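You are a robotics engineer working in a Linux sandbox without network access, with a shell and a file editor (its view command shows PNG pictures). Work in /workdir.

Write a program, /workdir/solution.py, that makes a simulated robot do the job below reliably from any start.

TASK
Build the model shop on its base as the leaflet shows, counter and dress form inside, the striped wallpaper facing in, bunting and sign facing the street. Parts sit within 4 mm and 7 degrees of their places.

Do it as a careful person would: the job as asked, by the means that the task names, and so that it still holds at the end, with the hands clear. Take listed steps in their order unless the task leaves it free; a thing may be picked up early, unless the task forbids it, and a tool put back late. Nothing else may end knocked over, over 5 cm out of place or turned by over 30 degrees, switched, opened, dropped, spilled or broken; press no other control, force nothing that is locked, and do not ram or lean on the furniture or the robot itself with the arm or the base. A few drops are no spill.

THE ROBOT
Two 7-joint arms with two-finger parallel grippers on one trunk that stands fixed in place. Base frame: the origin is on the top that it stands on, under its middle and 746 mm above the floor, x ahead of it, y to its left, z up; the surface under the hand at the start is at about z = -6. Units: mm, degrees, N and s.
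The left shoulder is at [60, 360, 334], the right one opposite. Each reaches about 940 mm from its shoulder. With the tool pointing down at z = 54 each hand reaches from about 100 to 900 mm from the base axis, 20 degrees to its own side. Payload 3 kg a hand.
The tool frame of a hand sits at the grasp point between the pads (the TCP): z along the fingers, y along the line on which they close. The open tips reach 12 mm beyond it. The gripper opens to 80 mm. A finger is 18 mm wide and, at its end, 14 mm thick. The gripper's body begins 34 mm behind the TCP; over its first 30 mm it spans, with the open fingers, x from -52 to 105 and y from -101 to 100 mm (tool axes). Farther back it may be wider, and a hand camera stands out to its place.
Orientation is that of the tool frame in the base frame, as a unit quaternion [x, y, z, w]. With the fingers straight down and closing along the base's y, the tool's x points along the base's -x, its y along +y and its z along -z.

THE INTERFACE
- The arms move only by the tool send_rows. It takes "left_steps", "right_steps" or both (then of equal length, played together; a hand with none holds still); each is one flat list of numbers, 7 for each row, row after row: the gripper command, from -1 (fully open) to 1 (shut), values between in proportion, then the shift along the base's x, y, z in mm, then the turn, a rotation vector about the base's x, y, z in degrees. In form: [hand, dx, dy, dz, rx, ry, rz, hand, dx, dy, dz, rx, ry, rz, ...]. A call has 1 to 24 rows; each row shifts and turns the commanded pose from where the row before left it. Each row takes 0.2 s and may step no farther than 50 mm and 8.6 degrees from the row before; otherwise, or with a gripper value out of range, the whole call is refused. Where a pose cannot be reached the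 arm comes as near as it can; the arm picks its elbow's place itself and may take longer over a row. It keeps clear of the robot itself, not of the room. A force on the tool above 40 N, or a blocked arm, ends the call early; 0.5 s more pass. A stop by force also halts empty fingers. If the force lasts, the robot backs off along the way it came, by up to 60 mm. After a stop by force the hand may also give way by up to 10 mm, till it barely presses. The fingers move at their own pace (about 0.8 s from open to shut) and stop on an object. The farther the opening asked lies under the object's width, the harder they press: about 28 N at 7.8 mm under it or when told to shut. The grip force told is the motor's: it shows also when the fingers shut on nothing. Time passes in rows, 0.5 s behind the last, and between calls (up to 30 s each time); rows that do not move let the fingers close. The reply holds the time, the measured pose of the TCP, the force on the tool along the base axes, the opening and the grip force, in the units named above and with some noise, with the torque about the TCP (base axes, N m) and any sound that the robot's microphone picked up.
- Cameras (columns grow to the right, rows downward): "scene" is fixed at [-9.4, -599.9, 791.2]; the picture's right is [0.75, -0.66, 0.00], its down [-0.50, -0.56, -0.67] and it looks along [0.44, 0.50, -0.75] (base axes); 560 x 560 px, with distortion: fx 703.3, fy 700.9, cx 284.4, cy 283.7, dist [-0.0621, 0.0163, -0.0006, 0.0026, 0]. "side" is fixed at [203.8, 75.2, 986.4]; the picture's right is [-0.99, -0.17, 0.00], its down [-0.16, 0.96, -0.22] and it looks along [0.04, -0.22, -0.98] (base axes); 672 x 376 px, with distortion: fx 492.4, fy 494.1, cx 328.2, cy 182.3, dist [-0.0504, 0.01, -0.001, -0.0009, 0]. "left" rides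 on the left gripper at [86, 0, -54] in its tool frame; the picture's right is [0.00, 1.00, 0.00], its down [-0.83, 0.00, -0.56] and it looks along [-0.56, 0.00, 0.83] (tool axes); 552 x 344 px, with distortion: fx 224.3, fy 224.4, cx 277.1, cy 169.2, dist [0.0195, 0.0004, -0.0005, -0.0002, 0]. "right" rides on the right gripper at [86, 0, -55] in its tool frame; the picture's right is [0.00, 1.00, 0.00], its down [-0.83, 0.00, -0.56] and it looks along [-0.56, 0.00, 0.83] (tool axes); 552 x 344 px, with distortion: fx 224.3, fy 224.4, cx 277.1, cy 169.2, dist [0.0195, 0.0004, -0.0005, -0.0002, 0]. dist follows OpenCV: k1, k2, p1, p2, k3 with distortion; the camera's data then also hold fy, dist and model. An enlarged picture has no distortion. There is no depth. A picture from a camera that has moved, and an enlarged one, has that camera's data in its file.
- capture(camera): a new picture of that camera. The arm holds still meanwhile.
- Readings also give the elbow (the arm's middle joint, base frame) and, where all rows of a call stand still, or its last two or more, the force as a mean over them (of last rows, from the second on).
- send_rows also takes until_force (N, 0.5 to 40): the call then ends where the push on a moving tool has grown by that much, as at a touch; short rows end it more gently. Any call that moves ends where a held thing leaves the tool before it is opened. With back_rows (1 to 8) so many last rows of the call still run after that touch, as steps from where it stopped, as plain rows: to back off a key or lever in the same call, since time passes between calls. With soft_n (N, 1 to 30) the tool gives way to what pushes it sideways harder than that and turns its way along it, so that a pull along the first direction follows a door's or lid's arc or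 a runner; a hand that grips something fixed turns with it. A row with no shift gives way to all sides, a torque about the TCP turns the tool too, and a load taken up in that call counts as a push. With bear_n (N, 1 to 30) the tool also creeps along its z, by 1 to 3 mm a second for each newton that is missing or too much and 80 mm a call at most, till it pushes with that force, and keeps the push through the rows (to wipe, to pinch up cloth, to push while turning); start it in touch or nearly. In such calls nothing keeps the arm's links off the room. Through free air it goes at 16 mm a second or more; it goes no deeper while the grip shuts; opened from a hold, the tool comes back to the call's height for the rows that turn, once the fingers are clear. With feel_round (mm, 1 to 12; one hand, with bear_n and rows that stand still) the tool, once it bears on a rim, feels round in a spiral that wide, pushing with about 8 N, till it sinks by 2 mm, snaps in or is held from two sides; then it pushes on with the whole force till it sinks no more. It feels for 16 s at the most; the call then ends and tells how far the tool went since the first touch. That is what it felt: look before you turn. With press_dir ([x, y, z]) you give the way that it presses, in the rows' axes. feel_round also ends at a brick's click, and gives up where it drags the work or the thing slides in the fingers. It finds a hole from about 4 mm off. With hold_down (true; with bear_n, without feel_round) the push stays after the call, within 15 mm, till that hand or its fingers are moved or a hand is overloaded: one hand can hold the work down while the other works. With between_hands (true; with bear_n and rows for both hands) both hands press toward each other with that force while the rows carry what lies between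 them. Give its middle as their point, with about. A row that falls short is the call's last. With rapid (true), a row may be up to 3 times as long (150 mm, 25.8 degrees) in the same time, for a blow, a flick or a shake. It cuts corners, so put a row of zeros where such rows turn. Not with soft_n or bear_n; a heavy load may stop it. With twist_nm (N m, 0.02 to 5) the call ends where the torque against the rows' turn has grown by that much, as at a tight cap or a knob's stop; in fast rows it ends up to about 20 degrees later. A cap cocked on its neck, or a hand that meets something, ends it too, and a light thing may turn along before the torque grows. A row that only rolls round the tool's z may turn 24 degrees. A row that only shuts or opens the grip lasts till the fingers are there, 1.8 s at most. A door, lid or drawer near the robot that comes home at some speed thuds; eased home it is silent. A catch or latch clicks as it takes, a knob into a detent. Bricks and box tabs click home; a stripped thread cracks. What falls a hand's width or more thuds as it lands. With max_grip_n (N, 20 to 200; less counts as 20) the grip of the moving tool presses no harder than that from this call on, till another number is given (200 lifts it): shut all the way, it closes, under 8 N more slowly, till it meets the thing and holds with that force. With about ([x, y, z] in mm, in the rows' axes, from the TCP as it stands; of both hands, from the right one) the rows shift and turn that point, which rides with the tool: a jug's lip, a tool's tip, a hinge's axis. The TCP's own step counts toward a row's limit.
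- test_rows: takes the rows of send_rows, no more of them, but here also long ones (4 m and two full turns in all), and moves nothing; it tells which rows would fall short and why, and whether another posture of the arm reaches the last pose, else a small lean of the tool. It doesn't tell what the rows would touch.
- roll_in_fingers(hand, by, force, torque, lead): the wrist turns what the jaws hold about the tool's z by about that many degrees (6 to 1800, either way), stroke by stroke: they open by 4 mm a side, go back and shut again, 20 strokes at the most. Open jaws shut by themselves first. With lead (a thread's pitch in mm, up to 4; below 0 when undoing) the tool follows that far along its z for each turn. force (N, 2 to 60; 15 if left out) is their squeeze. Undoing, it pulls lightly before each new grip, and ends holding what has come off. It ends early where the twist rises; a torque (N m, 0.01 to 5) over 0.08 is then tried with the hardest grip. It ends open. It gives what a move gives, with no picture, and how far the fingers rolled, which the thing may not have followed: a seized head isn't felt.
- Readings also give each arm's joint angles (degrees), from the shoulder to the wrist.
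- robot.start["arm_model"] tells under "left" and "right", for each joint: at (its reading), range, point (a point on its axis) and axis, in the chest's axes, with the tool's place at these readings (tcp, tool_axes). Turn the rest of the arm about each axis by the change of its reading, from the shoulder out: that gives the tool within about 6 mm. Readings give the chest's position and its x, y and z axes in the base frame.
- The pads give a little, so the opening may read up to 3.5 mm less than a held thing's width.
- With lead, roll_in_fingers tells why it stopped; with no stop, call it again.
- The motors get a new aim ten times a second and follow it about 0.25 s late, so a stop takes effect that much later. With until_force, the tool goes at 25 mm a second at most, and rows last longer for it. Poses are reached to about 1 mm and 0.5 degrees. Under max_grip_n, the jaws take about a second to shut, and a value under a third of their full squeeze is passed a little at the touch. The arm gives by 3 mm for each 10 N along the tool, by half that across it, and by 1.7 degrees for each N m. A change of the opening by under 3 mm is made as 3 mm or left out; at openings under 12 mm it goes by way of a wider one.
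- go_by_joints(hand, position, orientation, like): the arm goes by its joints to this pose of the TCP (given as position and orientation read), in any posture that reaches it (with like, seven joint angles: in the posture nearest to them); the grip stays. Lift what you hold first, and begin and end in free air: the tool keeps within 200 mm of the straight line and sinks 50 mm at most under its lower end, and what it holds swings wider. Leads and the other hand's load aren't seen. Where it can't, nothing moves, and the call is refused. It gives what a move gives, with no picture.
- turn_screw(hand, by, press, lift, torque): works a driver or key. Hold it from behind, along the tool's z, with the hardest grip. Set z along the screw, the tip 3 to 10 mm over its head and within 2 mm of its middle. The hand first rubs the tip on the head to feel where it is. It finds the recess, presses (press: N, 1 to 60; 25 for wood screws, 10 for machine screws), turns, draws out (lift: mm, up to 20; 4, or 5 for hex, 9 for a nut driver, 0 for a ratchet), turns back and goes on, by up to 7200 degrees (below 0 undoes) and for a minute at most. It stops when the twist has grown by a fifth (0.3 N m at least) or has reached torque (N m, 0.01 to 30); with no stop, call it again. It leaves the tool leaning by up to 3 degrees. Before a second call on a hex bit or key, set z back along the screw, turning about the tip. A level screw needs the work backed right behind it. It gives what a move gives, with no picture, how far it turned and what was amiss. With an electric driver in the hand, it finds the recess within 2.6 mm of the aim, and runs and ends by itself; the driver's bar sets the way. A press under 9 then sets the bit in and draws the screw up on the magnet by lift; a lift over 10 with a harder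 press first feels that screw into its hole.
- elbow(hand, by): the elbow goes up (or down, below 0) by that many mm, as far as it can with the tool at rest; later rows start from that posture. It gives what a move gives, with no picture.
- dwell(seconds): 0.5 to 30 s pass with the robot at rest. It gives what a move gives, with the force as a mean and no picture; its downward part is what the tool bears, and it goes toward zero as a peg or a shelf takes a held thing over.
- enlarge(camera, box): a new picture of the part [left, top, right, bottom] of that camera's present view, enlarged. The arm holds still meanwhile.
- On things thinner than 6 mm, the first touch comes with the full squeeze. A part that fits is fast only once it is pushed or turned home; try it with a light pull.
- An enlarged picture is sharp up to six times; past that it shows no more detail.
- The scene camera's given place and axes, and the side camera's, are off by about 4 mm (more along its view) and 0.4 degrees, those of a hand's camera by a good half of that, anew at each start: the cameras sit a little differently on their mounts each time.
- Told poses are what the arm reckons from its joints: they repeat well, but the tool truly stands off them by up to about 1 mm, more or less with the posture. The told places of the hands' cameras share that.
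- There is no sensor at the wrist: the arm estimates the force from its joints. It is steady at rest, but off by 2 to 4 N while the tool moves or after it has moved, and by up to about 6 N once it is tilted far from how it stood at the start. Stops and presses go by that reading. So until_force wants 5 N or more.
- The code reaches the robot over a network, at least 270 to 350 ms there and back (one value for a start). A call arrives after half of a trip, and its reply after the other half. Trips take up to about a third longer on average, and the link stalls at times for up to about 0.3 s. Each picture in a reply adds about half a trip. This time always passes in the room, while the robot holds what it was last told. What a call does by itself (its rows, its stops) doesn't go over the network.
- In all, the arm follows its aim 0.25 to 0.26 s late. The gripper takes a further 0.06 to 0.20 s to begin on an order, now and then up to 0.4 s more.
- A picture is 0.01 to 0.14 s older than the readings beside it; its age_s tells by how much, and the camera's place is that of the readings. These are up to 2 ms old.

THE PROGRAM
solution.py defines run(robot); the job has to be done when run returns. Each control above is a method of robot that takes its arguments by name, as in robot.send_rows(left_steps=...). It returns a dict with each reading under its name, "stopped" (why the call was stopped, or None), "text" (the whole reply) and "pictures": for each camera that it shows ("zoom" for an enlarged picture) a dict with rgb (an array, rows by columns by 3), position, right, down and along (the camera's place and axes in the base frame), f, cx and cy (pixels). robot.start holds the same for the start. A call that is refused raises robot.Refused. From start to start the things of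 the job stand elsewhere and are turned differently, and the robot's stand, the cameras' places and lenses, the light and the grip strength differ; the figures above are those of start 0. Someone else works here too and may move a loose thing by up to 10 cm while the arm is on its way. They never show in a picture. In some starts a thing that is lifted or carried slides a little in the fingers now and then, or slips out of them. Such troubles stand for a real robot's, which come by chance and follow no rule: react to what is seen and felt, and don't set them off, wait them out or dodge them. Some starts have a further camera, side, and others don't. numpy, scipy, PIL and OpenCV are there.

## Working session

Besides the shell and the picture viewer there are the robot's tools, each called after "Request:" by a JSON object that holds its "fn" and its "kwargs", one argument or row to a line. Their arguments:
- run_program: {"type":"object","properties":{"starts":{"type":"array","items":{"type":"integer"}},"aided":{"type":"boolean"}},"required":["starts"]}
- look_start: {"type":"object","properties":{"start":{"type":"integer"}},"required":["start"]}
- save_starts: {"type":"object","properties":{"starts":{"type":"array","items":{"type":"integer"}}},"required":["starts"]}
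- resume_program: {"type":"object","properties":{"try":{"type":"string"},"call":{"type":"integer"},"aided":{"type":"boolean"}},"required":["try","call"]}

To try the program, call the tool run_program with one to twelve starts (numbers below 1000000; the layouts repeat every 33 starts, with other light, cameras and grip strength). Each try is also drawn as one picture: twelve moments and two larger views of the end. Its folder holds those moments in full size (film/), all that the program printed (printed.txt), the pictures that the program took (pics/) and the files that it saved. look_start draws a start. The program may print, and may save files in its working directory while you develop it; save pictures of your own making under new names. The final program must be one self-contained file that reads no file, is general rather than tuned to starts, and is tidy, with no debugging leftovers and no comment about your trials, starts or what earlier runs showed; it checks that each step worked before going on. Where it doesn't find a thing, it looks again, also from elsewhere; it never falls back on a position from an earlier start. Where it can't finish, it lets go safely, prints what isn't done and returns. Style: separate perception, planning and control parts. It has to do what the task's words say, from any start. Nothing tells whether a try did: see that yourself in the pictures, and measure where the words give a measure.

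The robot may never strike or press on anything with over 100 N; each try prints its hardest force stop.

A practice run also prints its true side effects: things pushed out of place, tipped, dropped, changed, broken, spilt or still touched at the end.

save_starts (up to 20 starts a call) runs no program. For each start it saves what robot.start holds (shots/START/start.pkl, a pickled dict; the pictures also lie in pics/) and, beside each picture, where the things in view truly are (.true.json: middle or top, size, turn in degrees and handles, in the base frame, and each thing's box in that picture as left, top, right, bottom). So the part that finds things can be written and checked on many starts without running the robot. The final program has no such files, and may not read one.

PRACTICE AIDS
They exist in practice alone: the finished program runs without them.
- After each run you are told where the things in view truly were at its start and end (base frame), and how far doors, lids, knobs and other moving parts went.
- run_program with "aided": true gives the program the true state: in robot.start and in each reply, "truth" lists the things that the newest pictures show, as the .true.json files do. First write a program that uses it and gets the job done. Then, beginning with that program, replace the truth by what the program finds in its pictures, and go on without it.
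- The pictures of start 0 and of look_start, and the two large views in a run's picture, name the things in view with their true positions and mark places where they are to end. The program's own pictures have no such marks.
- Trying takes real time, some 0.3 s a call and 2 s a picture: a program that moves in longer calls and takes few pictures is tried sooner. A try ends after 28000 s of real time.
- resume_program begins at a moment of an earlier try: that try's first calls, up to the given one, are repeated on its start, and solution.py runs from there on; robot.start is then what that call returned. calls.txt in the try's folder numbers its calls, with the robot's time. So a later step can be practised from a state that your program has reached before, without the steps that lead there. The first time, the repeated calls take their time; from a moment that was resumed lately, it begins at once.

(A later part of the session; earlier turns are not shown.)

```bash
cd /workdir && cat dev/src/00_head* dev/src/10_kit* dev/src/20_world*
```

```text
"""Builds the model shop on its base, step by step as the leaflet shows.

Sections: geometry, the kit, perception, planning, control, the job.
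Lengths are in mm, angles in degrees, poses are 4 x 4 matrices.
"""
import copy
import itertools
from dataclasses import dataclass, replace
from functools import cache, cached_property

import cv2
import numpy as np
from numpy.linalg import inv as inverse
from scipy import ndimage
from scipy.spatial.transform import Rotation

# =============================================================================
# Geometry
# =============================================================================

UP = np.array([0.0, 0.0, 1.0])


def pose(x=0.0, y=0.0, z=0.0, rx=0.0, ry=0.0, rz=0.0):
    """Pose from a shift and a rotation vector."""
    T = np.eye(4)
    T[:3, :3] = cv2.Rodrigues(np.radians([rx, ry, rz]))[0]
    T[:3, 3] = x, y, z
    return T


def apply(T, points):
    return np.asarray(points, float) @ T[:3, :3].T + T[:3, 3]


def shifted(T, by):
    out = T.copy()
    out[:3, 3] += by
    return out


def slid(T, x, y, turn):
    """The pose after a shift and a turn on the level."""
    return pose(*(T[:3, 3] + (x, y, 0)), rz=turn) @ shifted(T, -T[:3, 3])


def turn_between(A, B):
    """Rotation vector, in the outer frame, that turns pose A into pose B."""
    return Rotation.from_matrix(B[:3, :3] @ A[:3, :3].T).as_rotvec(degrees=True)


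def yaw_of(T):
    return np.degrees(np.arctan2(T[1, 0], T[0, 0]))


def angle_between(a, b):
    return np.degrees(np.arccos(np.clip(unit(a) @ unit(b), -1, 1)))


def norm(v):
    return np.linalg.norm(v, axis=-1)


def unit(v):
    v = np.asarray(v, float)
    return v / np.maximum(norm(v), 1e-9)[..., None]


def dot(a, b):
    return np.einsum("...i,...i->...", a, b)


def first(items):
    return items[0]


def wrap(angle, period=360.0):
    return (angle + period / 2) % period - period / 2


@dataclass
class Boxes:
    """Blocks, given by the poses of their middles and their half sizes."""
    poses: np.ndarray
    halves: np.ndarray

    @staticmethod
    def spanning(*spans):
        """Blocks from (x0, x1, y0, y1, z0, z1)."""
        ends = np.reshape(spans, (-1, 3, 2)).astype(float)
        poses = np.tile(np.eye(4), (len(ends), 1, 1))
        poses[:, :3, 3] = ends.mean(2)
        return Boxes(poses, np.ptp(ends, axis=2) / 2)

    def __add__(self, other):
        return Boxes(np.concatenate([self.poses, other.poses]), np.concatenate([self.halves, other.halves]))

    def __getitem__(self, chosen):
        return Boxes(self.poses[chosen], self.halves[chosen])

    def moved(self, T):
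        return Boxes(T @ self.poses, self.halves)

    def local(self, points):
        """Points in the frame of each block: (..., block, 3)."""
        turns, middles = self.poses[:, :3, :3], self.poses[:, :3, 3]
        return np.tensordot(points, turns, (-1, 1)) - np.einsum("bi,bij->bj", middles, turns)

    def distances(self, points):
        return norm(np.maximum(np.abs(self.local(points)) - self.halves, 0))

    def gaps(self, poses, halves):
        """Least distance from these blocks to each of the given ones; below 0 where they overlap."""
        bound = self.distances(poses[:, :3, 3]) - norm(halves)[:, None]
        theirs, mine = np.nonzero(bound < 40)
        back = self.poses[mine, :3, :3].transpose(0, 2, 1)
        turn = back @ poses[theirs, :3, :3]
        offset = dot(back, (poses[theirs, :3, 3] - self.poses[mine, :3, 3])[:, None])
        own, other = np.broadcast_to(np.eye(3), turn.shape), turn.transpose(0, 2, 1)
        crossed = np.cross(own[:, :, None], other[:, None] + 1e-6).reshape(-1, 9, 3)
        axes = unit(np.concatenate([own, other, crossed], 1))
        apart = (np.abs(dot(axes, offset[:, None])) - dot(np.abs(axes), self.halves[mine, None])
                 - dot(np.abs(axes @ turn), halves[theirs, None]))
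        bound[theirs, mine] = np.maximum(bound[theirs, mine], apart.max(1))
        return bound.min(1, initial=1e3)

    def hide(self, eye, points, pad=0.0):
        """Which of the points these blocks, grown by pad, hide from the eye."""
        start, ends, halves = self.local(eye), self.local(points), self.halves + pad
        with np.errstate(divide="ignore", invalid="ignore"):
            a, b = (-halves - start) / (ends - start), (halves - start) / (ends - start)
        enter, leave = np.minimum(a, b).max(-1), np.maximum(a, b).min(-1)
        return ((enter < leave) & (enter < 1) & (enter > 0)).any(-1)


# =============================================================================
# The kit, at its nominal size
# =============================================================================

TAB = 8.5
HOLE_DEPTH = 9.0
WALL_HEIGHT = 70.0
BASE_HEIGHT = 14.0
RACK_HEIGHT = 14.0


class Shape:
    """A solid of stacked rings: circles (radius, z) or rectangles (half length, half width, z).

    holes are the dark rectangles (x, y, length, width) in its top; hue is that of its paint, in degrees.
    """

    def __init__(self, profile, holes=(), hue=None):
        self.round = len(profile[0]) == 2
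        if self.round:
            angles = np.radians(np.arange(0, 360, 15))
            ring = np.c_[np.cos(angles), np.sin(angles)]
            profile = [(r, r, z) for r, z in profile]
        else:
            ring = np.array([(1, 1), (-1, 1), (-1, -1), (1, -1)])
        self.profile, self.holes, self.hue = np.array(profile, float), holes, hue
        self.rings = np.array([np.c_[ring * (hx, hy), np.full(len(ring), z)] for hx, hy, z in profile])
        self.bottom, self.top = self.profile[[0, -1], 2]
        self.half = self.profile[:, :2].max(0)
        self.flat = self.half[1] < 3


def panel(length, tab_length, height=WALL_HEIGHT):
    tab, half = tab_length / 2, length / 2
    return Shape([(tab, 1.8, 0), (tab, 1.8, TAB), (half, 2, TAB), (half, 2, TAB + height)])


BASE = Shape([(95, 58, -BASE_HEIGHT), (95, 58, 0)], holes=[
    (0, 47, 136, 4), (-73, 22, 4, 30), (73, 22, 4, 30), (-48, -3, 40, 4), (28, -3, 80, 4),
    (-30, 26, 30, 16), (28, 20, 14, 14), (-78, -36, 14, 14), (-18, -36, 14, 14), (78, -38, 14, 14)])
RACK = Shape([(82.5, 105, -RACK_HEIGHT), (82.5, 105, 0)], holes=[
    (0, 90, 136, 4), (0, 45, 80, 4), (-40, 0, 40, 4), (45, 0, 30, 4), (-45, -45, 30, 4), (-35, -90, 50, 4),
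    (45, -90, 14, 14)])
ROOF = Shape([(68, 21, 0), (71, 23, 5), (79, 29, 5), (79, 29, 18)], holes=[(-12, -16, 50, 4), (54, 10, 13, 13)])
COUNTER = Shape([(14, 7, 0), (14.9, 7.9, 1), (14.9, 7.9, 27.5), (17, 9, 28.5), (17, 9, 31.5)], hue=172)
CHIMNEY = Shape([(5.5, 5.5, 0), (6.4, 6.4, 1), (6.4, 6.4, 28.5), (8, 8, 29), (8, 8, 32.5)], hue=10)
STAND = Shape([(5.9, 0), (6.9, 1), (6.9, 18), (2.2, 21), (2.2, 41.5), (1, 43.5)], hue=35)
FORM = Shape([(10, 0), (10, 3), (6.5, 14), (9.5, 25), (3, 29), (3, 33)], hue=290)
POT = Shape([(5.9, 0), (6.9, 1), (6.9, 10), (9.4, 24), (5.5, 24.2), (8.6, 28.5), (2.5, 31.8)], hue=8)
LAMP = Shape([(5.9, 0), (6.9, 1), (6.9, 20.5), (2.6, 26.5), (2.6, 65), (4.9, 65), (7.1, 79), (8.3, 79), (0.6, 85.5)])


@dataclass(eq=False)
class Thing:
    """A thing on the table; its frame lies at its foot, that of a board in its top."""
    name: str
    shape: Shape
    pose: np.ndarray = None
    scale: float = 1.0

    def at(self, x=0.0, y=0.0, z=0.0, yaw=0.0):
        """Pose of a place that is given in this thing's nominal measures."""
        return self.pose @ pose(*np.multiply((x, y, z), self.scale), rz=yaw)

    def box(self):
        (hx, hy), shape = self.shape.half, self.shape
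        return Boxes.spanning(self.scale * np.array([-hx, hx, -hy, hy, shape.bottom, shape.top]))

    @property
    def middle(self):
        return apply(self.pose, self.box().poses[0, :3, 3])

    @property
    def tilt(self):
        return angle_between(self.pose[:3, 2], UP)

    def corners(self, spare=0.0):
        box = self.box().moved(self.pose)
        return apply(box.poses[0], (box.halves + spare) * list(itertools.product((-1, 1), repeat=3)))


@dataclass
class Hold:
    """How a part is held: pose is its pose in the tool frame."""
    hand: str
    pose: np.ndarray
    width: float


@dataclass(eq=False)
class Part(Thing):
    """A part of the shop.

    seat: x, y and z of its foot on the thing named in support.
    entry: how deep it goes into that thing, or over it.
    turns: the turns about its upright at which it is seated rightly.
    berth: x, y and z of its foot in the rack, if it has a place there.
    sidestep: how far beside its seat, along y, it comes down past its neighbours.
    pads: (x, z, closing direction, width) of the places where the fingers may take it.
    printed: the side, along y, on which a panel bears its stripes, bunting or letters.
    carrier: the name of the thing that it stands in now.
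    """
    support: str = "base"
    seat: tuple = ()
    entry: float = HOLE_DEPTH
    turns: tuple = (0,)
    berth: tuple = None
    sidestep: float = 0.0
    pads: tuple = ()
    printed: int = 0
    carrier: str = None
    hold: Hold = None

    @property
    def placed(self):
        return self.carrier == self.support

    @property
    def loose(self):
        return self.pose is not None and not self.hold and not self.carrier


def kit_parts():
    """The parts in the order of the leaflet's steps."""
    def wall(name, shape, seat, turn, berth, offsets=(0,), z=0.0, **more):
        return Part(name, shape, seat=(*seat, z - TAB), entry=TAB, turns=(turn,), berth=(*berth, -TAB),
                    pads=[(offset, shape.top - 14, 90, 4) for offset in offsets], **more)

    def turned(name, shape, seat, height, width, **more):
        return Part(name, shape, seat=seat, turns=tuple(range(0, 360, 15)),
                    pads=[(0, height, direction, width) for direction in range(0, 180, 15)], **more)

    return [
        Part("counter", COUNTER, seat=(-30, 26, -HOLE_DEPTH), turns=(0, 180),
             pads=[(0, 26, 90, 18), (0, 26, 0, 34), (10, 26, 90, 18), (-10, 26, 90, 18)]),
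        turned("stand", STAND, (28, 20, -HOLE_DEPTH), 18, 14),
        turned("dress form", FORM, (0, 0, 30), 25, 18, support="stand", entry=13.5),
        wall("long wall", panel(150, 136), (0, 47), 0, (0, 90), (0, -25, 25), printed=-1),
        wall("left wall", panel(44, 30), (-73, 22), -90, (-45, -45), sidestep=-4, printed=1),
        wall("right wall", panel(44, 30), (73, 22), 90, (45, 0), sidestep=-4, printed=1),
        wall("window", panel(94, 80), (28, -3), 0, (0, 45), (0, -24, 24), sidestep=-4, printed=-1),
        wall("gate", panel(54, 40), (-48, -3), 0, (-40, 0), sidestep=-5, printed=1),
        Part("roof", ROOF, seat=(0, 22, WALL_HEIGHT - 5), entry=5, pads=[(x, 14, 90, 58) for x in (0, -20, 20)]),
        Part("chimney", CHIMNEY, support="roof", seat=(54, 10, ROOF.top - HOLE_DEPTH), turns=(0, 90, 180, 270),
             pads=[(0, 27, 0, 16), (0, 27, 90, 16)]),
        wall("sign", panel(64, 50, 24), (-12, -16), 0, (-35, -90), z=ROOF.top, support="roof", printed=-1),
        turned("lamp", LAMP, (78, -38, -HOLE_DEPTH), 78, 16, berth=(45, -90, -HOLE_DEPTH)),
        turned("left pot", POT, (-78, -36, -HOLE_DEPTH), 23.5, 18),
        turned("middle pot", POT, (-18, -36, -HOLE_DEPTH), 23.5, 18),
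    ]

CARD_LEAN = 31.0
NEAREST_LEAFLET = 450.0
CELL = 5
CELLS = np.moveaxis(np.mgrid[0:700:CELL, -750:450:CELL, 0:1][..., 0], 0, -1).astype(float)
ROBOT_FEET = Boxes.spanning((-100, 160, -460, -260, -20, 0), (-100, 160, 260, 460, -20, 0), (-55, 55, -55, 55, -20, 0))
COLUMNS = Boxes.spanning((-100, 115, -415, -305, 0, 400), (-100, 115, 305, 415, 0, 400), (-60, 20, -30, 30, 0, 400))
WORK_MIDDLE = np.array([350.0, -150.0])


def backdrop(bands):
    """The leaflets, which lean back from their feet at (x, from y, to y), and the walls beyond."""
    boxes = Boxes.spanning((800, 900, -1500, 1500, -50, 1500), (150, 900, 500, 900, -50, 1500))
    for x, low, high in bands:
        boxes += Boxes.spanning((0, 200, low, high, -50, 315)).moved(pose(x, ry=CARD_LEAN))
    return boxes


def blocks(things):
    """Blocks for those of the things whose poses are known."""
    return sum((thing.box().moved(thing.pose) for thing in things if thing.pose is not None), Boxes.spanning())


@dataclass
class Goal:
    """A place for a part: in the frame of its support or, with none, on the bare table."""
    support: Thing
    place: np.ndarray
    turns: tuple
    entry: float = 0.0
    sidestep: float = 0.0

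    def pose(self, turn):
        return (self.support.pose if self.support else np.eye(4)) @ self.place @ pose(rz=turn)


class World:
    """What is known of the table and of the things on it.

    strays: blocks for low things that are not of the kit; room: the bare table round each of the CELLS.
    """

    def __init__(self):
        self.table = 0.0
        self.backdrop = backdrop([(470, -1500, 1500)])
        self.strays, self.room = Boxes.spanning(), np.full(CELLS.shape[:2], np.inf)
        self.base, self.rack = Thing("base", BASE), Thing("rack", RACK)
        self.parts = kit_parts()
        self.things = {thing.name: thing for thing in [self.base, self.rack, *self.parts]}

    def set_scale(self, scale):
        for thing in self.things.values():
            thing.scale = scale

    def seat(self, part):
        """Where the part belongs."""
        return Goal(self.things[part.support], pose(*np.multiply(part.seat, part.scale)), part.turns,
                    part.entry * part.scale, part.sidestep)

    def berth(self, part):
        return Goal(self.rack, pose(*np.multiply(part.berth, part.scale)),
                    part.turns if part.shape.round else (0, 180), part.entry * part.scale)

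    def sockets(self, part):
        goals = [self.seat(part)] + ([self.berth(part)] if part.berth else [])
        return [goal for goal in goals if goal.support.pose is not None]

    def seated_pose(self, part):
        return self.seat(part).pose(part.turns[0])

    def riders(self, thing):
        """The parts that stand in or on this thing."""
        near = [part for part in self.parts if part.carrier == thing.name]
        return near + [rider for part in near for rider in self.riders(part)]

    def board_under(self, thing):
        """The base, rack or roof that a thing stands in, or else the thing itself."""
        while isinstance(thing, Part) and thing.carrier and thing.shape is not ROOF:
            thing = self.things[thing.carrier]
        return thing

    def held(self, hand):
        return next((part for part in self.parts if part.hold and part.hold.hand == hand), None)

    def offset(self, rider, thing):
        """A rider's pose in the frame of the thing; until the rack is found, its riders are as they were packed."""
        return self.berth(rider).place if thing.pose is None else inverse(thing.pose) @ rider.pose

    def move(self, thing, T):
        """Give a thing a new pose, and take its riders along."""
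        for part in self.riders(thing):
            part.pose = T @ self.offset(part, thing)
        thing.pose = T

    def lodge(self, part, T):
        """Note that a part was seen at this pose: in one of its sockets, or loose."""
        part.carrier = None
        for goal in self.sockets(part):
            home = min(map(goal.pose, goal.turns), key=lambda home: norm(turn_between(home, T)))
            if norm((home - T)[:3, 3]) < 3 and norm(turn_between(home, T)[:3 - part.shape.round]) < 6:
                part.carrier, T = goal.support.name, home
        self.move(part, T)

    def imagined(self):
        """A copy in which things may be moved about."""
        return copy.deepcopy(self, {id(thing.shape): thing.shape for thing in self.things.values()})

    def boards(self, without=None):
        return blocks(board for board in (self.base, self.rack) if board is not without)

    def blockers(self, thing):
        """What may hide this thing."""
        return blocks(part for part in self.parts if part is not thing) + self.boards(thing).moved(pose(z=-0.5))

    def floor(self):
        """What the finger tips may come close to."""
        return Boxes.spanning((-1000, 1000, -1500, 1500, self.table - 100, self.table)) + ROBOT_FEET + self.boards()

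    def clutter(self, without=()):
        return self.backdrop + self.strays + blocks(part for part in self.parts if part not in without)

    def others(self, thing=None):
        """Blocks for all that is known of the kit, but for this thing and its riders."""
        own = [thing, *self.riders(thing)] if thing else []
        return blocks(other for other in self.things.values() if other not in own)

    def ground(self, points, thing):
        """The height of the table, or of a board, under points of a thing."""
        tops = blocks(board for board in self.things.values()
                      if board.shape.holes and board is not thing and isinstance(thing, Part))
        over = (np.abs(tops.local(points)[..., :2]) < tops.halves[:, :2]).all(-1)
        return np.where(over, tops.poses[:, 2, 3] + tops.halves[:, 2], self.table).max(-1, initial=self.table)

    def room_at(self, points):
        cells = (np.asarray(points)[..., :2] - CELLS[0, 0, :2]) / CELL
        return ndimage.map_coordinates(self.room, np.moveaxis(cells, -1, 0), order=0)
```

```bash
cd /workdir && cat dev/src/30_picture* dev/src/32_edges* 
```

```text
# =============================================================================
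# Perception: pictures
# =============================================================================

class Picture:
    """A picture of a hand's camera.

    mount: the camera's error on the hand, which calibration fills in.
    tool: the pose of that hand; robot: blocks for the parts of the robot that may stand in the view.
    """

    def __init__(self, data, mount):
        self.mount, self.tool, self.robot = mount, None, None
        self.rgb = np.asarray(data["rgb"], np.uint8)
        self.focal, self.centre = data["f"], np.array([data["cx"], data["cy"]])
        self.size = np.array(self.rgb.shape[1::-1])
        self.told = np.eye(4)
        self.told[:3, :3] = Rotation.from_matrix(np.c_[data["right"], data["down"], data["along"]]).as_matrix()
        self.told[:3, 3] = data["position"]

    @property
    def camera(self):
        return self.told @ pose(*self.mount)

    @cached_property
    def light(self):
        """Linear in the light that fell, so that blurred edges lie where they should."""
        return (self.rgb.astype(np.float32) / 255) ** 2.2

    @cached_property
    def smooth_light(self):
        return cv2.GaussianBlur(self.light, (0, 0), 1.0)

    def pixels(self, seen):
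        """Pixels of points that are given in the camera's frame."""
        return self.centre + self.focal * seen[..., :2] / np.maximum(seen[..., 2:], 1.0)

    def project(self, points):
        return self.pixels(apply(inverse(self.camera), points))

    def inside(self, pixels, border=0.0):
        return ((pixels > border) & (pixels < self.size - 1 - border)).all(-1)

    def on_level(self, pixels, z):
        """Where the rays through these pixels meet the level z."""
        camera = self.camera
        flat = (np.asarray(pixels, float) - self.centre) / self.focal
        rays = np.concatenate([flat, np.ones_like(flat[..., :1])], -1) @ camera[:3, :3].T
        return camera[:3, 3] + rays * (z - camera[2, 3]) / np.minimum(rays[..., 2:], -1e-3)

    def sample(self, image, pixels):
        rows = pixels.reshape(-1, pixels.shape[-2], 2).astype(np.float32)
        values = cv2.remap(image, rows[..., 0], rows[..., 1], cv2.INTER_LINEAR, borderMode=cv2.BORDER_REPLICATE)
        return values.reshape(pixels.shape[:-1] + image.shape[2:])


# =============================================================================
# Perception: fitting the kit's shapes to the edges in pictures
# =============================================================================

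HOLE_PLAY = 0.2
PAD_MIDDLE = 4.0


@dataclass
class Edges:
    """Points on a shape's edges. faces are the two normals there; dark points into a hole."""
    points: np.ndarray
    along: np.ndarray
    faces: np.ndarray
    dark: np.ndarray

    def __getitem__(self, chosen):
        return Edges(self.points[chosen], self.along[chosen], self.faces[chosen], self.dark[chosen])

    def __len__(self):
        return len(self.points)


def side_faces(shape):
    low, high = shape.rings[:-1], shape.rings[1:]
    return unit(np.cross(np.roll(low, -1, 1) - low, high - low))


@cache
def edges_of(shape):
    rings, sides = shape.rings, side_faces(shape)
    cap = np.tile(UP, (1, rings.shape[1], 1))
    faces = np.concatenate([-cap, sides, cap])
    none = np.zeros(3)
    lines = [(*line, none) for group in ((rings, np.roll(rings, -1, 1), faces[:-1], faces[1:]),
                                         (rings[:-1], rings[1:], sides, np.roll(sides, 1, 1)))
             for line in zip(*(part.reshape(-1, 3) for part in group))]
    for x, y, length, width in shape.holes:
        corners = (x, y, shape.top) + np.array([(1, 1, 0), (-1, 1, 0), (-1, -1, 0), (1, -1, 0)]) * (
            length / 2 + HOLE_PLAY, width / 2 + HOLE_PLAY, 0)
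        lines += [(a, b, UP, UP, np.cross(UP, unit(b - a))) for a, b in zip(corners, np.roll(corners, -1, 0))]
    samples = []
    for a, b, first, second, dark in lines:
        length = norm(b - a)
        count = int(np.ceil(length / 2 if length < 4 else np.sqrt(length) * 1.5))
        samples += [(a + (b - a) * (k + 1) / (count + 1), unit(b - a), (first, second), dark) for k in range(count)]
    return Edges(*map(np.array, zip(*samples)))


def hides_itself(shape, eye, points):
    """Which points on the shape it hides from the eye, both in its own frame."""
    hidden = np.zeros(len(points), bool)
    starts = points + 0.4 * unit(eye - points)
    for low, high, sides in zip(shape.rings[:-1], shape.rings[1:], side_faces(shape)):
        if high[0, 2] > low[0, 2]:
            normals = np.vstack([sides, -UP, UP])
            outside = starts @ normals.T - np.r_[dot(sides, low), -low[0, 2], high[0, 2]] + 0.1
            closing = (starts - eye) @ normals.T
            with np.errstate(divide="ignore", invalid="ignore"):
                crossing = outside / closing
            enter = np.where(closing > 0, crossing, 0).max(1)
            hidden |= np.maximum(enter, 0) < np.where(closing < 0, crossing, 1).min(1)
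    return hidden


def edges_facing(shape, eye):
    """The outline, the creases and the holes of a shape as an eye in its frame sees them."""
    edges = edges_of(shape)
    facing = dot(edges.faces, unit(eye - edges.points)[:, None])
    sharp = (dot(edges.faces[:, 0], edges.faces[:, 1]) < 0.6) | edges.dark.any(1)
    edges = edges[(facing.max(1) > 0) & ((facing.min(1) <= 0) | sharp & (facing.min(1) > 0.1))]
    return edges[~hides_itself(shape, eye, edges.points)]


def visible_edges(thing, picture, blockers=None):
    """The edges of a thing that a picture shows."""
    eye = picture.camera[:3, 3]
    edges = edges_facing(thing.shape, apply(inverse(thing.pose), eye) / thing.scale)
    points = apply(thing.pose, edges.points * thing.scale)
    seen = picture.inside(picture.project(points), 4) & ((points - eye) @ picture.camera[:3, 2] > 20)
    seen[seen] = ~picture.robot.hide(eye, points[seen])
    if blockers is not None:
        seen[seen] = ~blockers.hide(eye, points[seen], 0.8)
    return edges[seen]


def finger_outline(opening):
    """The fingers as they stand in their own camera's view."""
    inner = opening / 2
    return Boxes.spanning(*[(-half, half, side * (inner + near), side * (inner + far), z0, z1) for side in (-1, 1)
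                            for half, near, far, z0, z1 in ((10, 0.3, 15.5, -7.5, 13), (11.5, 8, 22, -19, -7),
                                                            (12, 13, 28, -40, -19))])


def normals_in_picture(thing, picture, edges):
    """Pixels of the edges, unit normals there (into the hole, at a hole's rim), and pixels for each mm."""
    def pixels(points):
        return picture.project(apply(thing.pose, points * thing.scale))

    at = pixels(edges.points)
    normals = unit(pixels(edges.points + edges.along) - at)[:, ::-1] * (1, -1)
    normals *= np.where(dot(pixels(edges.points + edges.dark) - at, normals) < 0, -1, 1)[:, None]
    depth = (apply(thing.pose, edges.points * thing.scale) - picture.camera[:3, 3]) @ picture.camera[:3, 2]
    return at, normals, picture.focal / depth


def edge_profiles(picture, pixels, normals, dark, reach):
    """Offsets across the edges, in pixels, and how strong an edge there is at each."""
    offsets = np.arange(-np.ceil(reach) - 2, np.ceil(reach) + 2.1, 0.5)
    lines = pixels[:, None] + offsets[:, None] * normals[:, None]
    sideways = (normals[:, ::-1] * (1, -1))[:, None]
    light = np.mean([picture.sample(picture.light, lines + k * sideways) for k in (-3, -1.5, 0, 1.5, 3)], 0)
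    slope = ndimage.gaussian_filter1d(light, 2.0, axis=1, order=1) / (light.mean(1, keepdims=True) + 0.02) * 5
    strength = np.where(dark[:, None], np.maximum(-slope.mean(-1), 0), norm(slope) / np.sqrt(3))
    return offsets, strength


def match_edges(thing, picture, edges, reach):
    """Look up to reach mm across each edge for it: pixels found, normals, weights, and pixels for each mm."""
    pixels, normals, density = normals_in_picture(thing, picture, edges)
    span = np.maximum(reach * density, 2.5)
    offsets, strength = edge_profiles(picture, pixels, normals, edges.dark.any(1), span.max())
    before, here, after = strength[:, :-2], strength[:, 1:-1], strength[:, 2:]
    away = offsets[1:-1] / span[:, None]
    merit = np.sqrt(here) * np.exp(-away ** 2) * ((here >= before) & (here > after) & (np.abs(away) <= 1))
    pick = np.arange(len(edges)), merit.argmax(1)
    before, here, after = before[pick], here[pick], after[pick]
    offset = offsets[1:-1][pick[1]] + 0.25 * (before - after) / np.minimum(before - 2 * here + after, -1e-6)
    weights = np.clip((here - 0.04) / 0.16, 0, 1) * (merit[pick] > 0)
    return pixels + np.clip(offset, -span, span)[:, None] * normals, normals, weights, density


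@dataclass
class Fit:
    """met tells, for each view and each point on its edges, whether the picture has an edge there."""
    values: np.ndarray
    met: list

    @property
    def share(self):
        return sum(map(sum, self.met)) / (sum(map(len, self.met)) + 15)

    @property
    def support(self):
        """How many more points are met than missed."""
        return sum((2 * met - 1).sum() for met in self.met)

    @property
    def worst_share(self):
        return min((met.mean() for met in self.met if len(met) > 20), default=1.0)


def fit_edges(views, place, sigmas, reaches):
    """Find the values that lay things' edges on those of the pictures.

    views: (thing, picture, blockers); place(values) sets poses, scales or mounts; sigmas: how well the
    values, which begin at 0, are known before.
    """
    values, sigmas = np.zeros(len(sigmas)), np.asarray(sigmas, float)
    for reach in reaches:
        place(values)
        matches = []
        for thing, picture, blockers in views:
            edges = visible_edges(thing, picture, blockers)
            if len(edges):
                matches.append((thing, picture, edges.points, *match_edges(thing, picture, edges, reach)))
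        if not matches:
            return Fit(values, [])
        found = np.concatenate([match[5] for match in matches])
        noise = np.concatenate([np.hypot(0.12 * reach + 0.05, 0.4 / match[6]) for match in matches])

        def misses(trial):
            place(trial)
            return np.concatenate([
                dot(picture.project(apply(thing.pose, points * thing.scale)) - pixels, normals) / density
                for thing, picture, points, pixels, normals, _, density in matches]) / noise

        miss = misses(values)
        slopes = np.array([misses(values + step) - miss for step in np.diag(sigmas) * 1e-3]).T * 1e3
        change = np.zeros(len(values))
        for _ in range(6):
            weighted = slopes.T * found / (1 + ((miss + slopes @ change) / 2) ** 2) ** 2 / 3
            information = weighted @ slopes + np.eye(len(values))
            change = -np.linalg.solve(information, weighted @ miss + values / sigmas)
        values = values + change * sigmas
    met = found * (np.abs(misses(values)) < 2.5)
    return Fit(values, np.split(met, np.cumsum([len(match[5]) for match in matches])[:-1]))


def fit_pose(thing, pictures, sigmas, blockers, reaches, frame):
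    """Refine a thing's pose. sigmas: x, y, z, rx, ry, rz in the frame, and perhaps the scale."""
    start, scale = inverse(frame) @ thing.pose, thing.scale
    spin = start[:3, 2] * thing.shape.round

    def place(values):
        thing.pose = frame @ pose(*values[:3], *(values[3:6] - spin * (spin @ values[3:6]))) @ start
        thing.scale = scale * (1 + values[6:].sum())

    return fit_edges([(thing, picture, blockers) for picture in pictures], place, np.maximum(sigmas, 1e-4), reaches)


def fit_standing(thing, pictures, blockers, reaches):
    """Refine the pose of a thing that rests on a level; height and tilt take up the arm's own errors."""
    return fit_pose(thing, pictures, (3, 3, 0.8, 0.1, 0.1, 3), blockers, reaches, pose(*thing.pose[:3, 3]))


def fit_held(part, tool, picture, sigmas, blockers, reaches, sags=(0,), swings=(0,)):
    """Refine the pose of a held part, which may have sagged and swung between the pads."""
    pads = tool @ pose(z=PAD_MIDDLE, ry=np.degrees(np.arctan2(tool[2, 0], tool[2, 2])))
    start, found = inverse(pads) @ part.pose, []
    deepest = min(tool_gap(blockers, part.box(), part.pose), 0) - 2
    for sag, swing in itertools.product(sags, swings):
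        part.pose = pads @ pose(z=-sag, ry=swing) @ start
        fit = fit_pose(part, [picture], np.maximum(sigmas, (0, 0, 1.5 * bool(sag), 0, 0, 0)), blockers, reaches, pads)
        if not found or tool_gap(blockers, part.box(), part.pose) > deepest:
            found.append((fit.support - 12 * bool(found), fit, part.pose))
    _, fit, part.pose = max(found, key=first)
    if fit is not found[0][1]: note("SAG", found[0][0], fit.support)  #DBG
    return fit


def fit_mount(base, pictures, scale_doubt):
    """Find how a camera sits on its hand, and the base's pose and scale, from pictures all round the base."""
    start, scale, mount = base.pose, base.scale, pictures[0].mount
    told = [picture.told for picture in pictures]

    def place(values):
        base.pose, base.scale = start @ pose(*values[:6]), scale * (1 + values[6])
        mount[:] = values[7:13]
        for picture, T, error in zip(pictures, told, values[13:].reshape(-1, 6)):
            picture.told = T @ pose(*error)

    sigmas = [4, 4, 4, 0.1, 0.1, 2, scale_doubt] + [2] * 3 + [0.25] * 3 + ([0.3] * 3 + [0.06] * 3) * len(pictures)
    return fit_edges([(base, picture, None) for picture in pictures], place, sigmas, (7, 4, 2.5, 1.5, 0.8, 0.5))
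```

```bash
cd /workdir && cat dev/src/34_find* dev/src/36_table*
```

```text
# =============================================================================
# Perception: finding things
# =============================================================================

FAINT_EDGE = 0.01
OUTLINE_POINTS = 48
ON_LEVEL, ANY_WAY = np.array([1, 1, 0, 0, 0, 1]), np.ones(6)
ARM_ERROR = (0.5, 0.5, 0.5, 0, 0, 0)
PRINT_CONTRAST = 0.04
SPHERE = np.array([(np.sqrt(1 - z * z) * np.cos(2.4 * k), np.sqrt(1 - z * z) * np.sin(2.4 * k), z)
                   for k, z in enumerate(np.linspace(-1, 1, 300))], np.float32)


def stitched(tiles):
    """One picture from enlarged parts of the same view."""
    focal = tiles[0].focal
    low = np.min([-tile.centre * focal / tile.focal for tile in tiles], 0)
    high = np.max([(tile.size - tile.centre) * focal / tile.focal for tile in tiles], 0)
    whole = copy.copy(tiles[0])
    whole.centre, whole.size = -low, (high - low).astype(int)
    rays = (np.stack(np.meshgrid(*map(np.arange, whole.size)), -1) - whole.centre) / focal
    total = weight = 1e-6
    for tile in tiles:
        pixels = rays * tile.focal + tile.centre
        share = np.clip(np.minimum(pixels + 1, tile.size - pixels), 0, 30).prod(-1)[..., None]
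        total, weight = total + share * tile.sample(tile.rgb, pixels), weight + share
    whole.rgb = np.round(total / weight).astype(np.uint8)
    return whole


def best_first(sightings):
    return sorted(sightings, key=first, reverse=True)


@cache
def outline(shape, direction):
    """Short pieces of the edges that are seen from one of the SPHERE's directions: their starts, then their ends."""
    edges = edges_facing(shape, 500 * SPHERE[direction])
    spread = np.cumsum(norm(np.cross(edges.along, SPHERE[direction])))
    edges = edges[np.searchsorted(spread, (np.arange(OUTLINE_POINTS) + 0.5) * spread[-1] / OUTLINE_POINTS)]
    return np.float32(np.r_[edges.points, edges.points + edges.along])


class Evidence:
    """The edges in a picture of a level, apart from those that known blocks hide or explain.

    Each pixel holds the cosine and sine of twice its edge's direction, by the edge's clearness, so that
    clutter without a common direction sums to nothing.
    """

    def __init__(self, picture, level, known):
        self.picture, self.camera, self.blurred = picture, picture.camera, {}
        self.density = picture.focal / norm(picture.on_level(picture.size / 2, level) - self.camera[:3, 3])
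        down, right = np.gradient(np.log(picture.smooth_light + 0.02), axis=(0, 1))
        edges = ((down - 1j * right) ** 2).mean(-1)
        slope = np.sqrt(np.abs(edges)) + 1e-6
        ridge = np.maximum(slope - cv2.GaussianBlur(slope, (0, 0), 3.0), 0) ** 2
        edges *= ridge / (cv2.dilate(ridge, np.ones((3, 3))) + FAINT_EDGE ** 2) / slope ** 2
        coarse = np.stack(np.meshgrid(*(np.linspace(2, end - 3, end // 6) for end in picture.size)), -1)
        hidden = (picture.robot + known).hide(self.camera[:3, 3], picture.on_level(coarse, level), 2)
        self.open = cv2.resize(np.float32(~hidden), tuple(picture.size))
        self.edges = np.dstack([edges.real, edges.imag]).astype(np.float32) * self.open[..., None]

    def field(self, blur):
        """The edges, spread by that many mm, and as a third channel whether the view is open."""
        if blur not in self.blurred:
            spread = max(blur * self.density, 1.0)
            edges = cv2.GaussianBlur(self.edges, (0, 0), spread) * np.hypot(1.2, spread)
            self.blurred[blur] = np.dstack([edges / np.maximum(norm(edges), 1)[..., None], self.open])
        return self.blurred[blur]

    def votes(self, thing, poses, blur):
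        """For each pose, how much of the thing's outline lies on edges, and how much of it is in view."""
        seen = np.float32(inverse(self.camera) @ poses)
        turns, origins = seen[:, :3, :3], seen[:, None, :3, 3]
        eyes = -(origins @ turns)[:, 0] - thing.box().poses[0, :3, 3]
        directions, index = np.unique((np.float32(eyes) @ SPHERE.T).argmax(1), return_inverse=True)
        pieces = np.array([outline(thing.shape, k) for k in directions])
        points = np.float32(pieces * thing.scale)[index] @ turns.transpose(0, 2, 1) + origins
        starts, ends = np.split((points[..., 0] + 1j * points[..., 1]) / np.maximum(points[..., 2], 1), 2, axis=1)
        pixels = np.complex64(starts * self.picture.focal + complex(*self.picture.centre))
        along = (ends - starts) ** 2
        found = cv2.remap(self.field(blur), pixels.real, pixels.imag, cv2.INTER_NEAREST)
        agree = (found[..., 0] * along.real + found[..., 1] * along.imag) / (np.abs(along) + 1e-12)
        return agree.mean(1), found[..., 2].mean(1)

    def colours(self, points):
        """The sum of the colours at each row of points, as far as they are in view."""
        pixels = self.picture.project(points)
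        shown = self.picture.inside(pixels) * self.picture.sample(self.open, pixels)
        return (self.picture.sample(self.picture.rgb, pixels) * shown[..., None]).sum(1)


@cache
def stances(shape):
    """The turns at which a shape can rest on a level; upright first."""
    points = shape.rings.reshape(-1, 3) - (shape.top + shape.bottom) / 2 * UP
    found = [np.eye(4)]
    for axis in np.eye(3)[:1 if shape.round else 2]:
        tilts = [pose(0, 0, 0, *axis * angle) for angle in range(190 if shape.round else 360)]
        heights = np.array([-apply(tilt, points)[:, 2].min() for tilt in tilts])
        found += [tilts[k] for k in range(8, len(tilts) - 8) if heights[k] <= heights[k - 8:k + 9].min()]
    return np.array(found)


def settled(shape, T):
    """The pose, taken to a stance if it is near one; a round shape is spun so that its x is level."""
    down = T[:3, :3] @ max(stances(shape)[:, 2, :3], key=lambda up: up @ T[2, :3])
    middle, tilt = pose(*apply(T, (shape.top + shape.bottom) / 2 * UP)), angle_between(down, UP)
    if np.radians(tilt) * max(shape.top, *shape.half) < 3:
        T = middle @ pose(0, 0, 0, *unit(np.cross(down, UP)) * tilt) @ inverse(middle) @ T
    return T @ pose(rz=np.degrees(np.arctan2(-T[2, 0], T[2, 1])) * shape.round)


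def print_contrast(part, picture, blockers):
    """The side of a panel that a picture shows, and how strongly pink and pale take turns along it; None if unseen."""
    eye = picture.camera[:3, 3]
    facing = unit(eye - part.middle) @ part.pose[:3, 1]
    along = np.arange(6 - part.shape.half[0], part.shape.half[0] - 6, 0.5)
    points = apply(part.pose, part.scale * np.array([[(x, 2 * np.sign(facing), part.shape.top - z) for x in along]
                                                     for z in (9, 10, 11, 12)]))
    pixels = picture.project(points)
    shown = (picture.inside(pixels) & ~(picture.robot + blockers).hide(eye, points, 1)).all(0)
    if abs(facing) < 0.35 or shown.mean() < 0.4:
        return None
    light = picture.sample(picture.smooth_light, pixels).mean(0)[shown] + 0.005
    redness = np.log(light[:, 0] / light[:, 1])
    return np.sign(facing), np.median(np.abs(redness - ndimage.gaussian_filter1d(redness, 12)))


class Finder:
    """Finds things in a set of pictures."""

    def __init__(self, world, pictures):
        self.world, self.pictures, self.random = world, pictures, np.random.default_rng(0)

    def strewn(self, thing, turns, area, count):
        """Poses of a thing at rest in an area (two opposite corners), each at one of the turns and any heading."""
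        poses = turns[self.random.integers(len(turns), size=count)]
        poses[:, :3, :3] = (Rotation.from_rotvec(self.random.uniform(0, 2 * np.pi, (count, 1)) * UP).as_matrix()
                            @ poses[:, :3, :3])
        middles = np.c_[self.random.uniform(*area, (count, 2)), np.zeros(count)]
        poses[:, :3, 3] = middles - poses[:, :3, :3] @ thing.box().poses[0, :3, 3]
        lowest = (np.float32(poses[:, 2, :3]) @ np.float32(thing.shape.rings.reshape(-1, 3).T)).min(1) * thing.scale
        poses[:, 2, 3] = self.world.ground(middles + self.random.normal(0, 0.2, (count, 3)) * -lowest[:, None], thing) - lowest
        return poses

    def likeness(self, thing, poses, evidence, blur):
        """How well the pictures bear out each pose of a thing, with the largest of its riders."""
        riders = sorted(self.world.riders(thing), key=lambda part: -part.shape.half[0])[:3]
        votes = np.zeros((2, len(poses)))
        for member in [thing, *riders]:
            own = poses if member is thing else poses @ self.world.offset(member, thing)
            for view in evidence:
                near = np.flatnonzero(view.picture.inside(view.picture.project(own[:, :3, 3]), -300))
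                for start in range(0, len(near), 4000):
                    chunk = near[start:start + 4000]
                    votes[:, chunk] += view.votes(member, own[chunk], blur)
        return votes[0] / (votes[1] + 0.3 * (1 + len(riders)))

    def possible(self, thing, poses, evidence):
        """Which poses keep out of the other things, and show the thing's hue."""
        box = thing.box()
        fits = self.world.others(thing).gaps(poses @ box.poses, np.repeat(box.halves, len(poses), 0)) > -8
        if thing.shape.hue is not None:
            heights = np.linspace(0.15, 0.85, 6)[:, None] * thing.shape.top * thing.scale
            colours = sum(view.colours(poses[:, None, :3, 3] + heights * poses[:, None, :3, 2]) for view in evidence)
            hue, saturation, _ = cv2.cvtColor(np.float32([colours]), cv2.COLOR_RGB2HSV)[0].T
            fits &= (np.abs(wrap(hue - thing.shape.hue)) < 40) & (saturation > 0.25)
        return fits

    def climb(self, thing, poses, evidence, blur, freedom):
        """The likeliest poses near the given ones that differ from each other, with their likeness; the best first."""
        middle, size = thing.box().poses[0], norm(thing.box().halves[0])
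        poses = poses[np.argsort(-self.likeness(thing, poses, evidence, blur))[:10000]]
        if not len(poses) or not len(poses := poses[self.possible(thing, poses, evidence)]):
            return []
        for count, blur in zip((1500, 600, 300, 200, 150, 150), np.geomspace(blur, 1, 3).repeat(2)):
            trials = np.repeat([poses[:count] @ middle], 10, 0)
            nudges = self.random.normal(0, 0.7 * blur, (9, trials.shape[1], 6)) * freedom
            turns = Rotation.from_rotvec(nudges[..., 3:].reshape(-1, 3) / size).as_matrix()
            trials[1:, :, :3, :3] = turns.reshape(9, -1, 3, 3) @ trials[1:, :, :3, :3]
            trials[1:, :, :3, 3] += nudges[..., :3]
            trials = trials @ inverse(middle)
            scores = self.likeness(thing, trials.reshape(-1, 4, 4), evidence, blur).reshape(10, -1)
            order = np.argsort(-scores.max(0))
            poses, scores = trials[scores.argmax(0)[order], order], scores.max(0)[order]
        marks = np.c_[poses[:, :3, 3], size * poses[:, :3, 2], size * poses[:, :3, 0] * bool(thing.shape.holes)]
        distinct = []
        for k in np.flatnonzero(self.possible(thing, poses, evidence)):
            if all(norm(marks[k] - marks[other]) > 10 for other in distinct):
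                distinct.append(k)
        return list(zip(scores[distinct], poses[distinct]))

    def fitted(self, thing, T, freedom):
        """(share of its edges that are met, pose) of a thing that is fitted from the pose T."""
        world = self.world.imagined()
        twin = world.things[thing.name]
        world.move(twin, T)
        blockers, middle = world.blockers(twin), pose(*twin.middle)
        fit = fit_pose(twin, self.pictures, freedom * (3, 3, 3, 6, 6, 6), blockers, (3, 2, 1.2, 1.2), middle)
        fit.met = [met for picture in self.pictures
                   for met in fit_pose(copy.copy(twin), [picture], ARM_ERROR, blockers, (1.5, 0.7), middle).met]
        return fit.share, twin.pose

    def sightings(self, thing, poses, freedom=ANY_WAY):
        """(merit, pose) of where a thing may be, starting from the poses; the best first."""
        world, blur = self.world, np.clip(norm(thing.box().halves[0]) / 14, 2, 6)
        known = blocks(part for part in world.parts
                       if part is not thing and not part.shape.holes and part not in world.riders(thing))
        evidence = [Evidence(picture, world.table, known) for picture in self.pictures]
        found = []
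        for likeness, T in self.climb(thing, poses, evidence, blur, freedom)[:8] if evidence else ():
            share, T = self.fitted(thing, T, freedom)
            found.append((share + likeness / 2, T))
        return best_first(found)

    def upright(self, thing, area):
        return self.sightings(thing, self.strewn(thing, stances(thing.shape)[:1], area, 150000), ON_LEVEL)

    def anyhow(self, thing, area, count=250000):
        """Sightings of a thing that may stand, lie, lean or stick in one of its holes."""
        if not isinstance(thing, Part):
            return self.upright(thing, area)
        turns = np.tile(np.eye(4), (20000, 1, 1))
        turns[:, :3, :3] = Rotation.random(len(turns), self.random).as_matrix()
        seeds = [self.strewn(thing, stances(thing.shape), area, count), self.strewn(thing, turns, area, count),
                 np.array([goal.pose(goal.turns[0]) for goal in self.world.sockets(thing)]).reshape(-1, 4, 4)]
        return best_first(sighting for poses, freedom in zip(seeds, (ON_LEVEL, ANY_WAY, ANY_WAY / 2))
                          for sighting in self.sightings(thing, poses, freedom))

    def facing(self, part, T):
        """The pose of a panel, turned round if the pictures show its print on the other side."""
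        twin, vote = replace(part, pose=T), 0.0
        for picture in self.pictures:
            if seen := print_contrast(twin, picture, self.world.blockers(part)):
                note("  face", part.name, *seen)  #DBG
                vote += seen[0] * np.log(seen[1] / PRINT_CONTRAST)
        return T @ pose(rz=180) if vote * part.printed < 0 else T


# =============================================================================
# Perception: the table
# =============================================================================

STRAY_HEIGHT = 18.0


def covered_cells(evidence, level):
    """Which of the CELLS show something else than the bare wooden top, in all pictures that show them."""
    central = norm(CELLS[..., :2] - WORK_MIDDLE) < 220
    seen = bare = False
    for view in evidence:
        picture = view.picture
        pixels = picture.project(CELLS + level * UP)
        edges = picture.sample(view.field(2.0), pixels)
        shown = picture.inside(pixels) & (edges[..., 2] > 0.99)
        shade = np.log(picture.sample(picture.smooth_light, pixels) + 0.01)
        tint = shade - shade.mean(-1, keepdims=True)
        wood = np.median(tint[shown & central], 0)
        depth = tint @ wood / (wood @ wood)
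        wooden = (depth > 0.55) & (depth < 1.7) & (unit(tint) @ unit(wood) > 0.94)
        seen, bare = seen | shown, bare | shown & wooden & (norm(edges[..., :2]) < 0.2)
    nearest = ndimage.distance_transform_edt(~seen, return_distances=False, return_indices=True)
    covered = ndimage.grey_opening(np.uint8(seen & ~bare), 2)[tuple(nearest)]
    pieces = ndimage.label(1 - ndimage.grey_closing(covered, 3))[0]
    return pieces != np.bincount(pieces[pieces > 0]).argmax()


def stray_blocks(covered, level):
    """Blocks for the things that stand by themselves on the bare top."""
    islands = [CELLS[island] for island in ndimage.find_objects(ndimage.label(covered)[0])]
    return Boxes.spanning(*[(*cells[[0, -1], 0, 0], *cells[0, [0, -1], 1], level, level + STRAY_HEIGHT)
                            for cells in islands if 2 < min(cells.shape[:2]) and max(cells.shape[:2]) < 20])


def leaflet_bands(covered):
    """(x of the foot, from y, to y) of what stands along the far side of the table."""
    xs, ys = CELLS[:, 0, 0], CELLS[0, :, 1]
    feet = np.where(covered, 0, xs[:, None]).max(0).clip(NEAREST_LEAFLET, 640)
    feet = ndimage.median_filter(feet, 5).reshape(-1, 6).min(1) // 15 * 15
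    runs = [(x, [y for _, y in run]) for x, run in itertools.groupby(zip(feet.repeat(6), ys), first)]
    return [(x, run[0], run[-1] + CELL) for x, run in runs]
```

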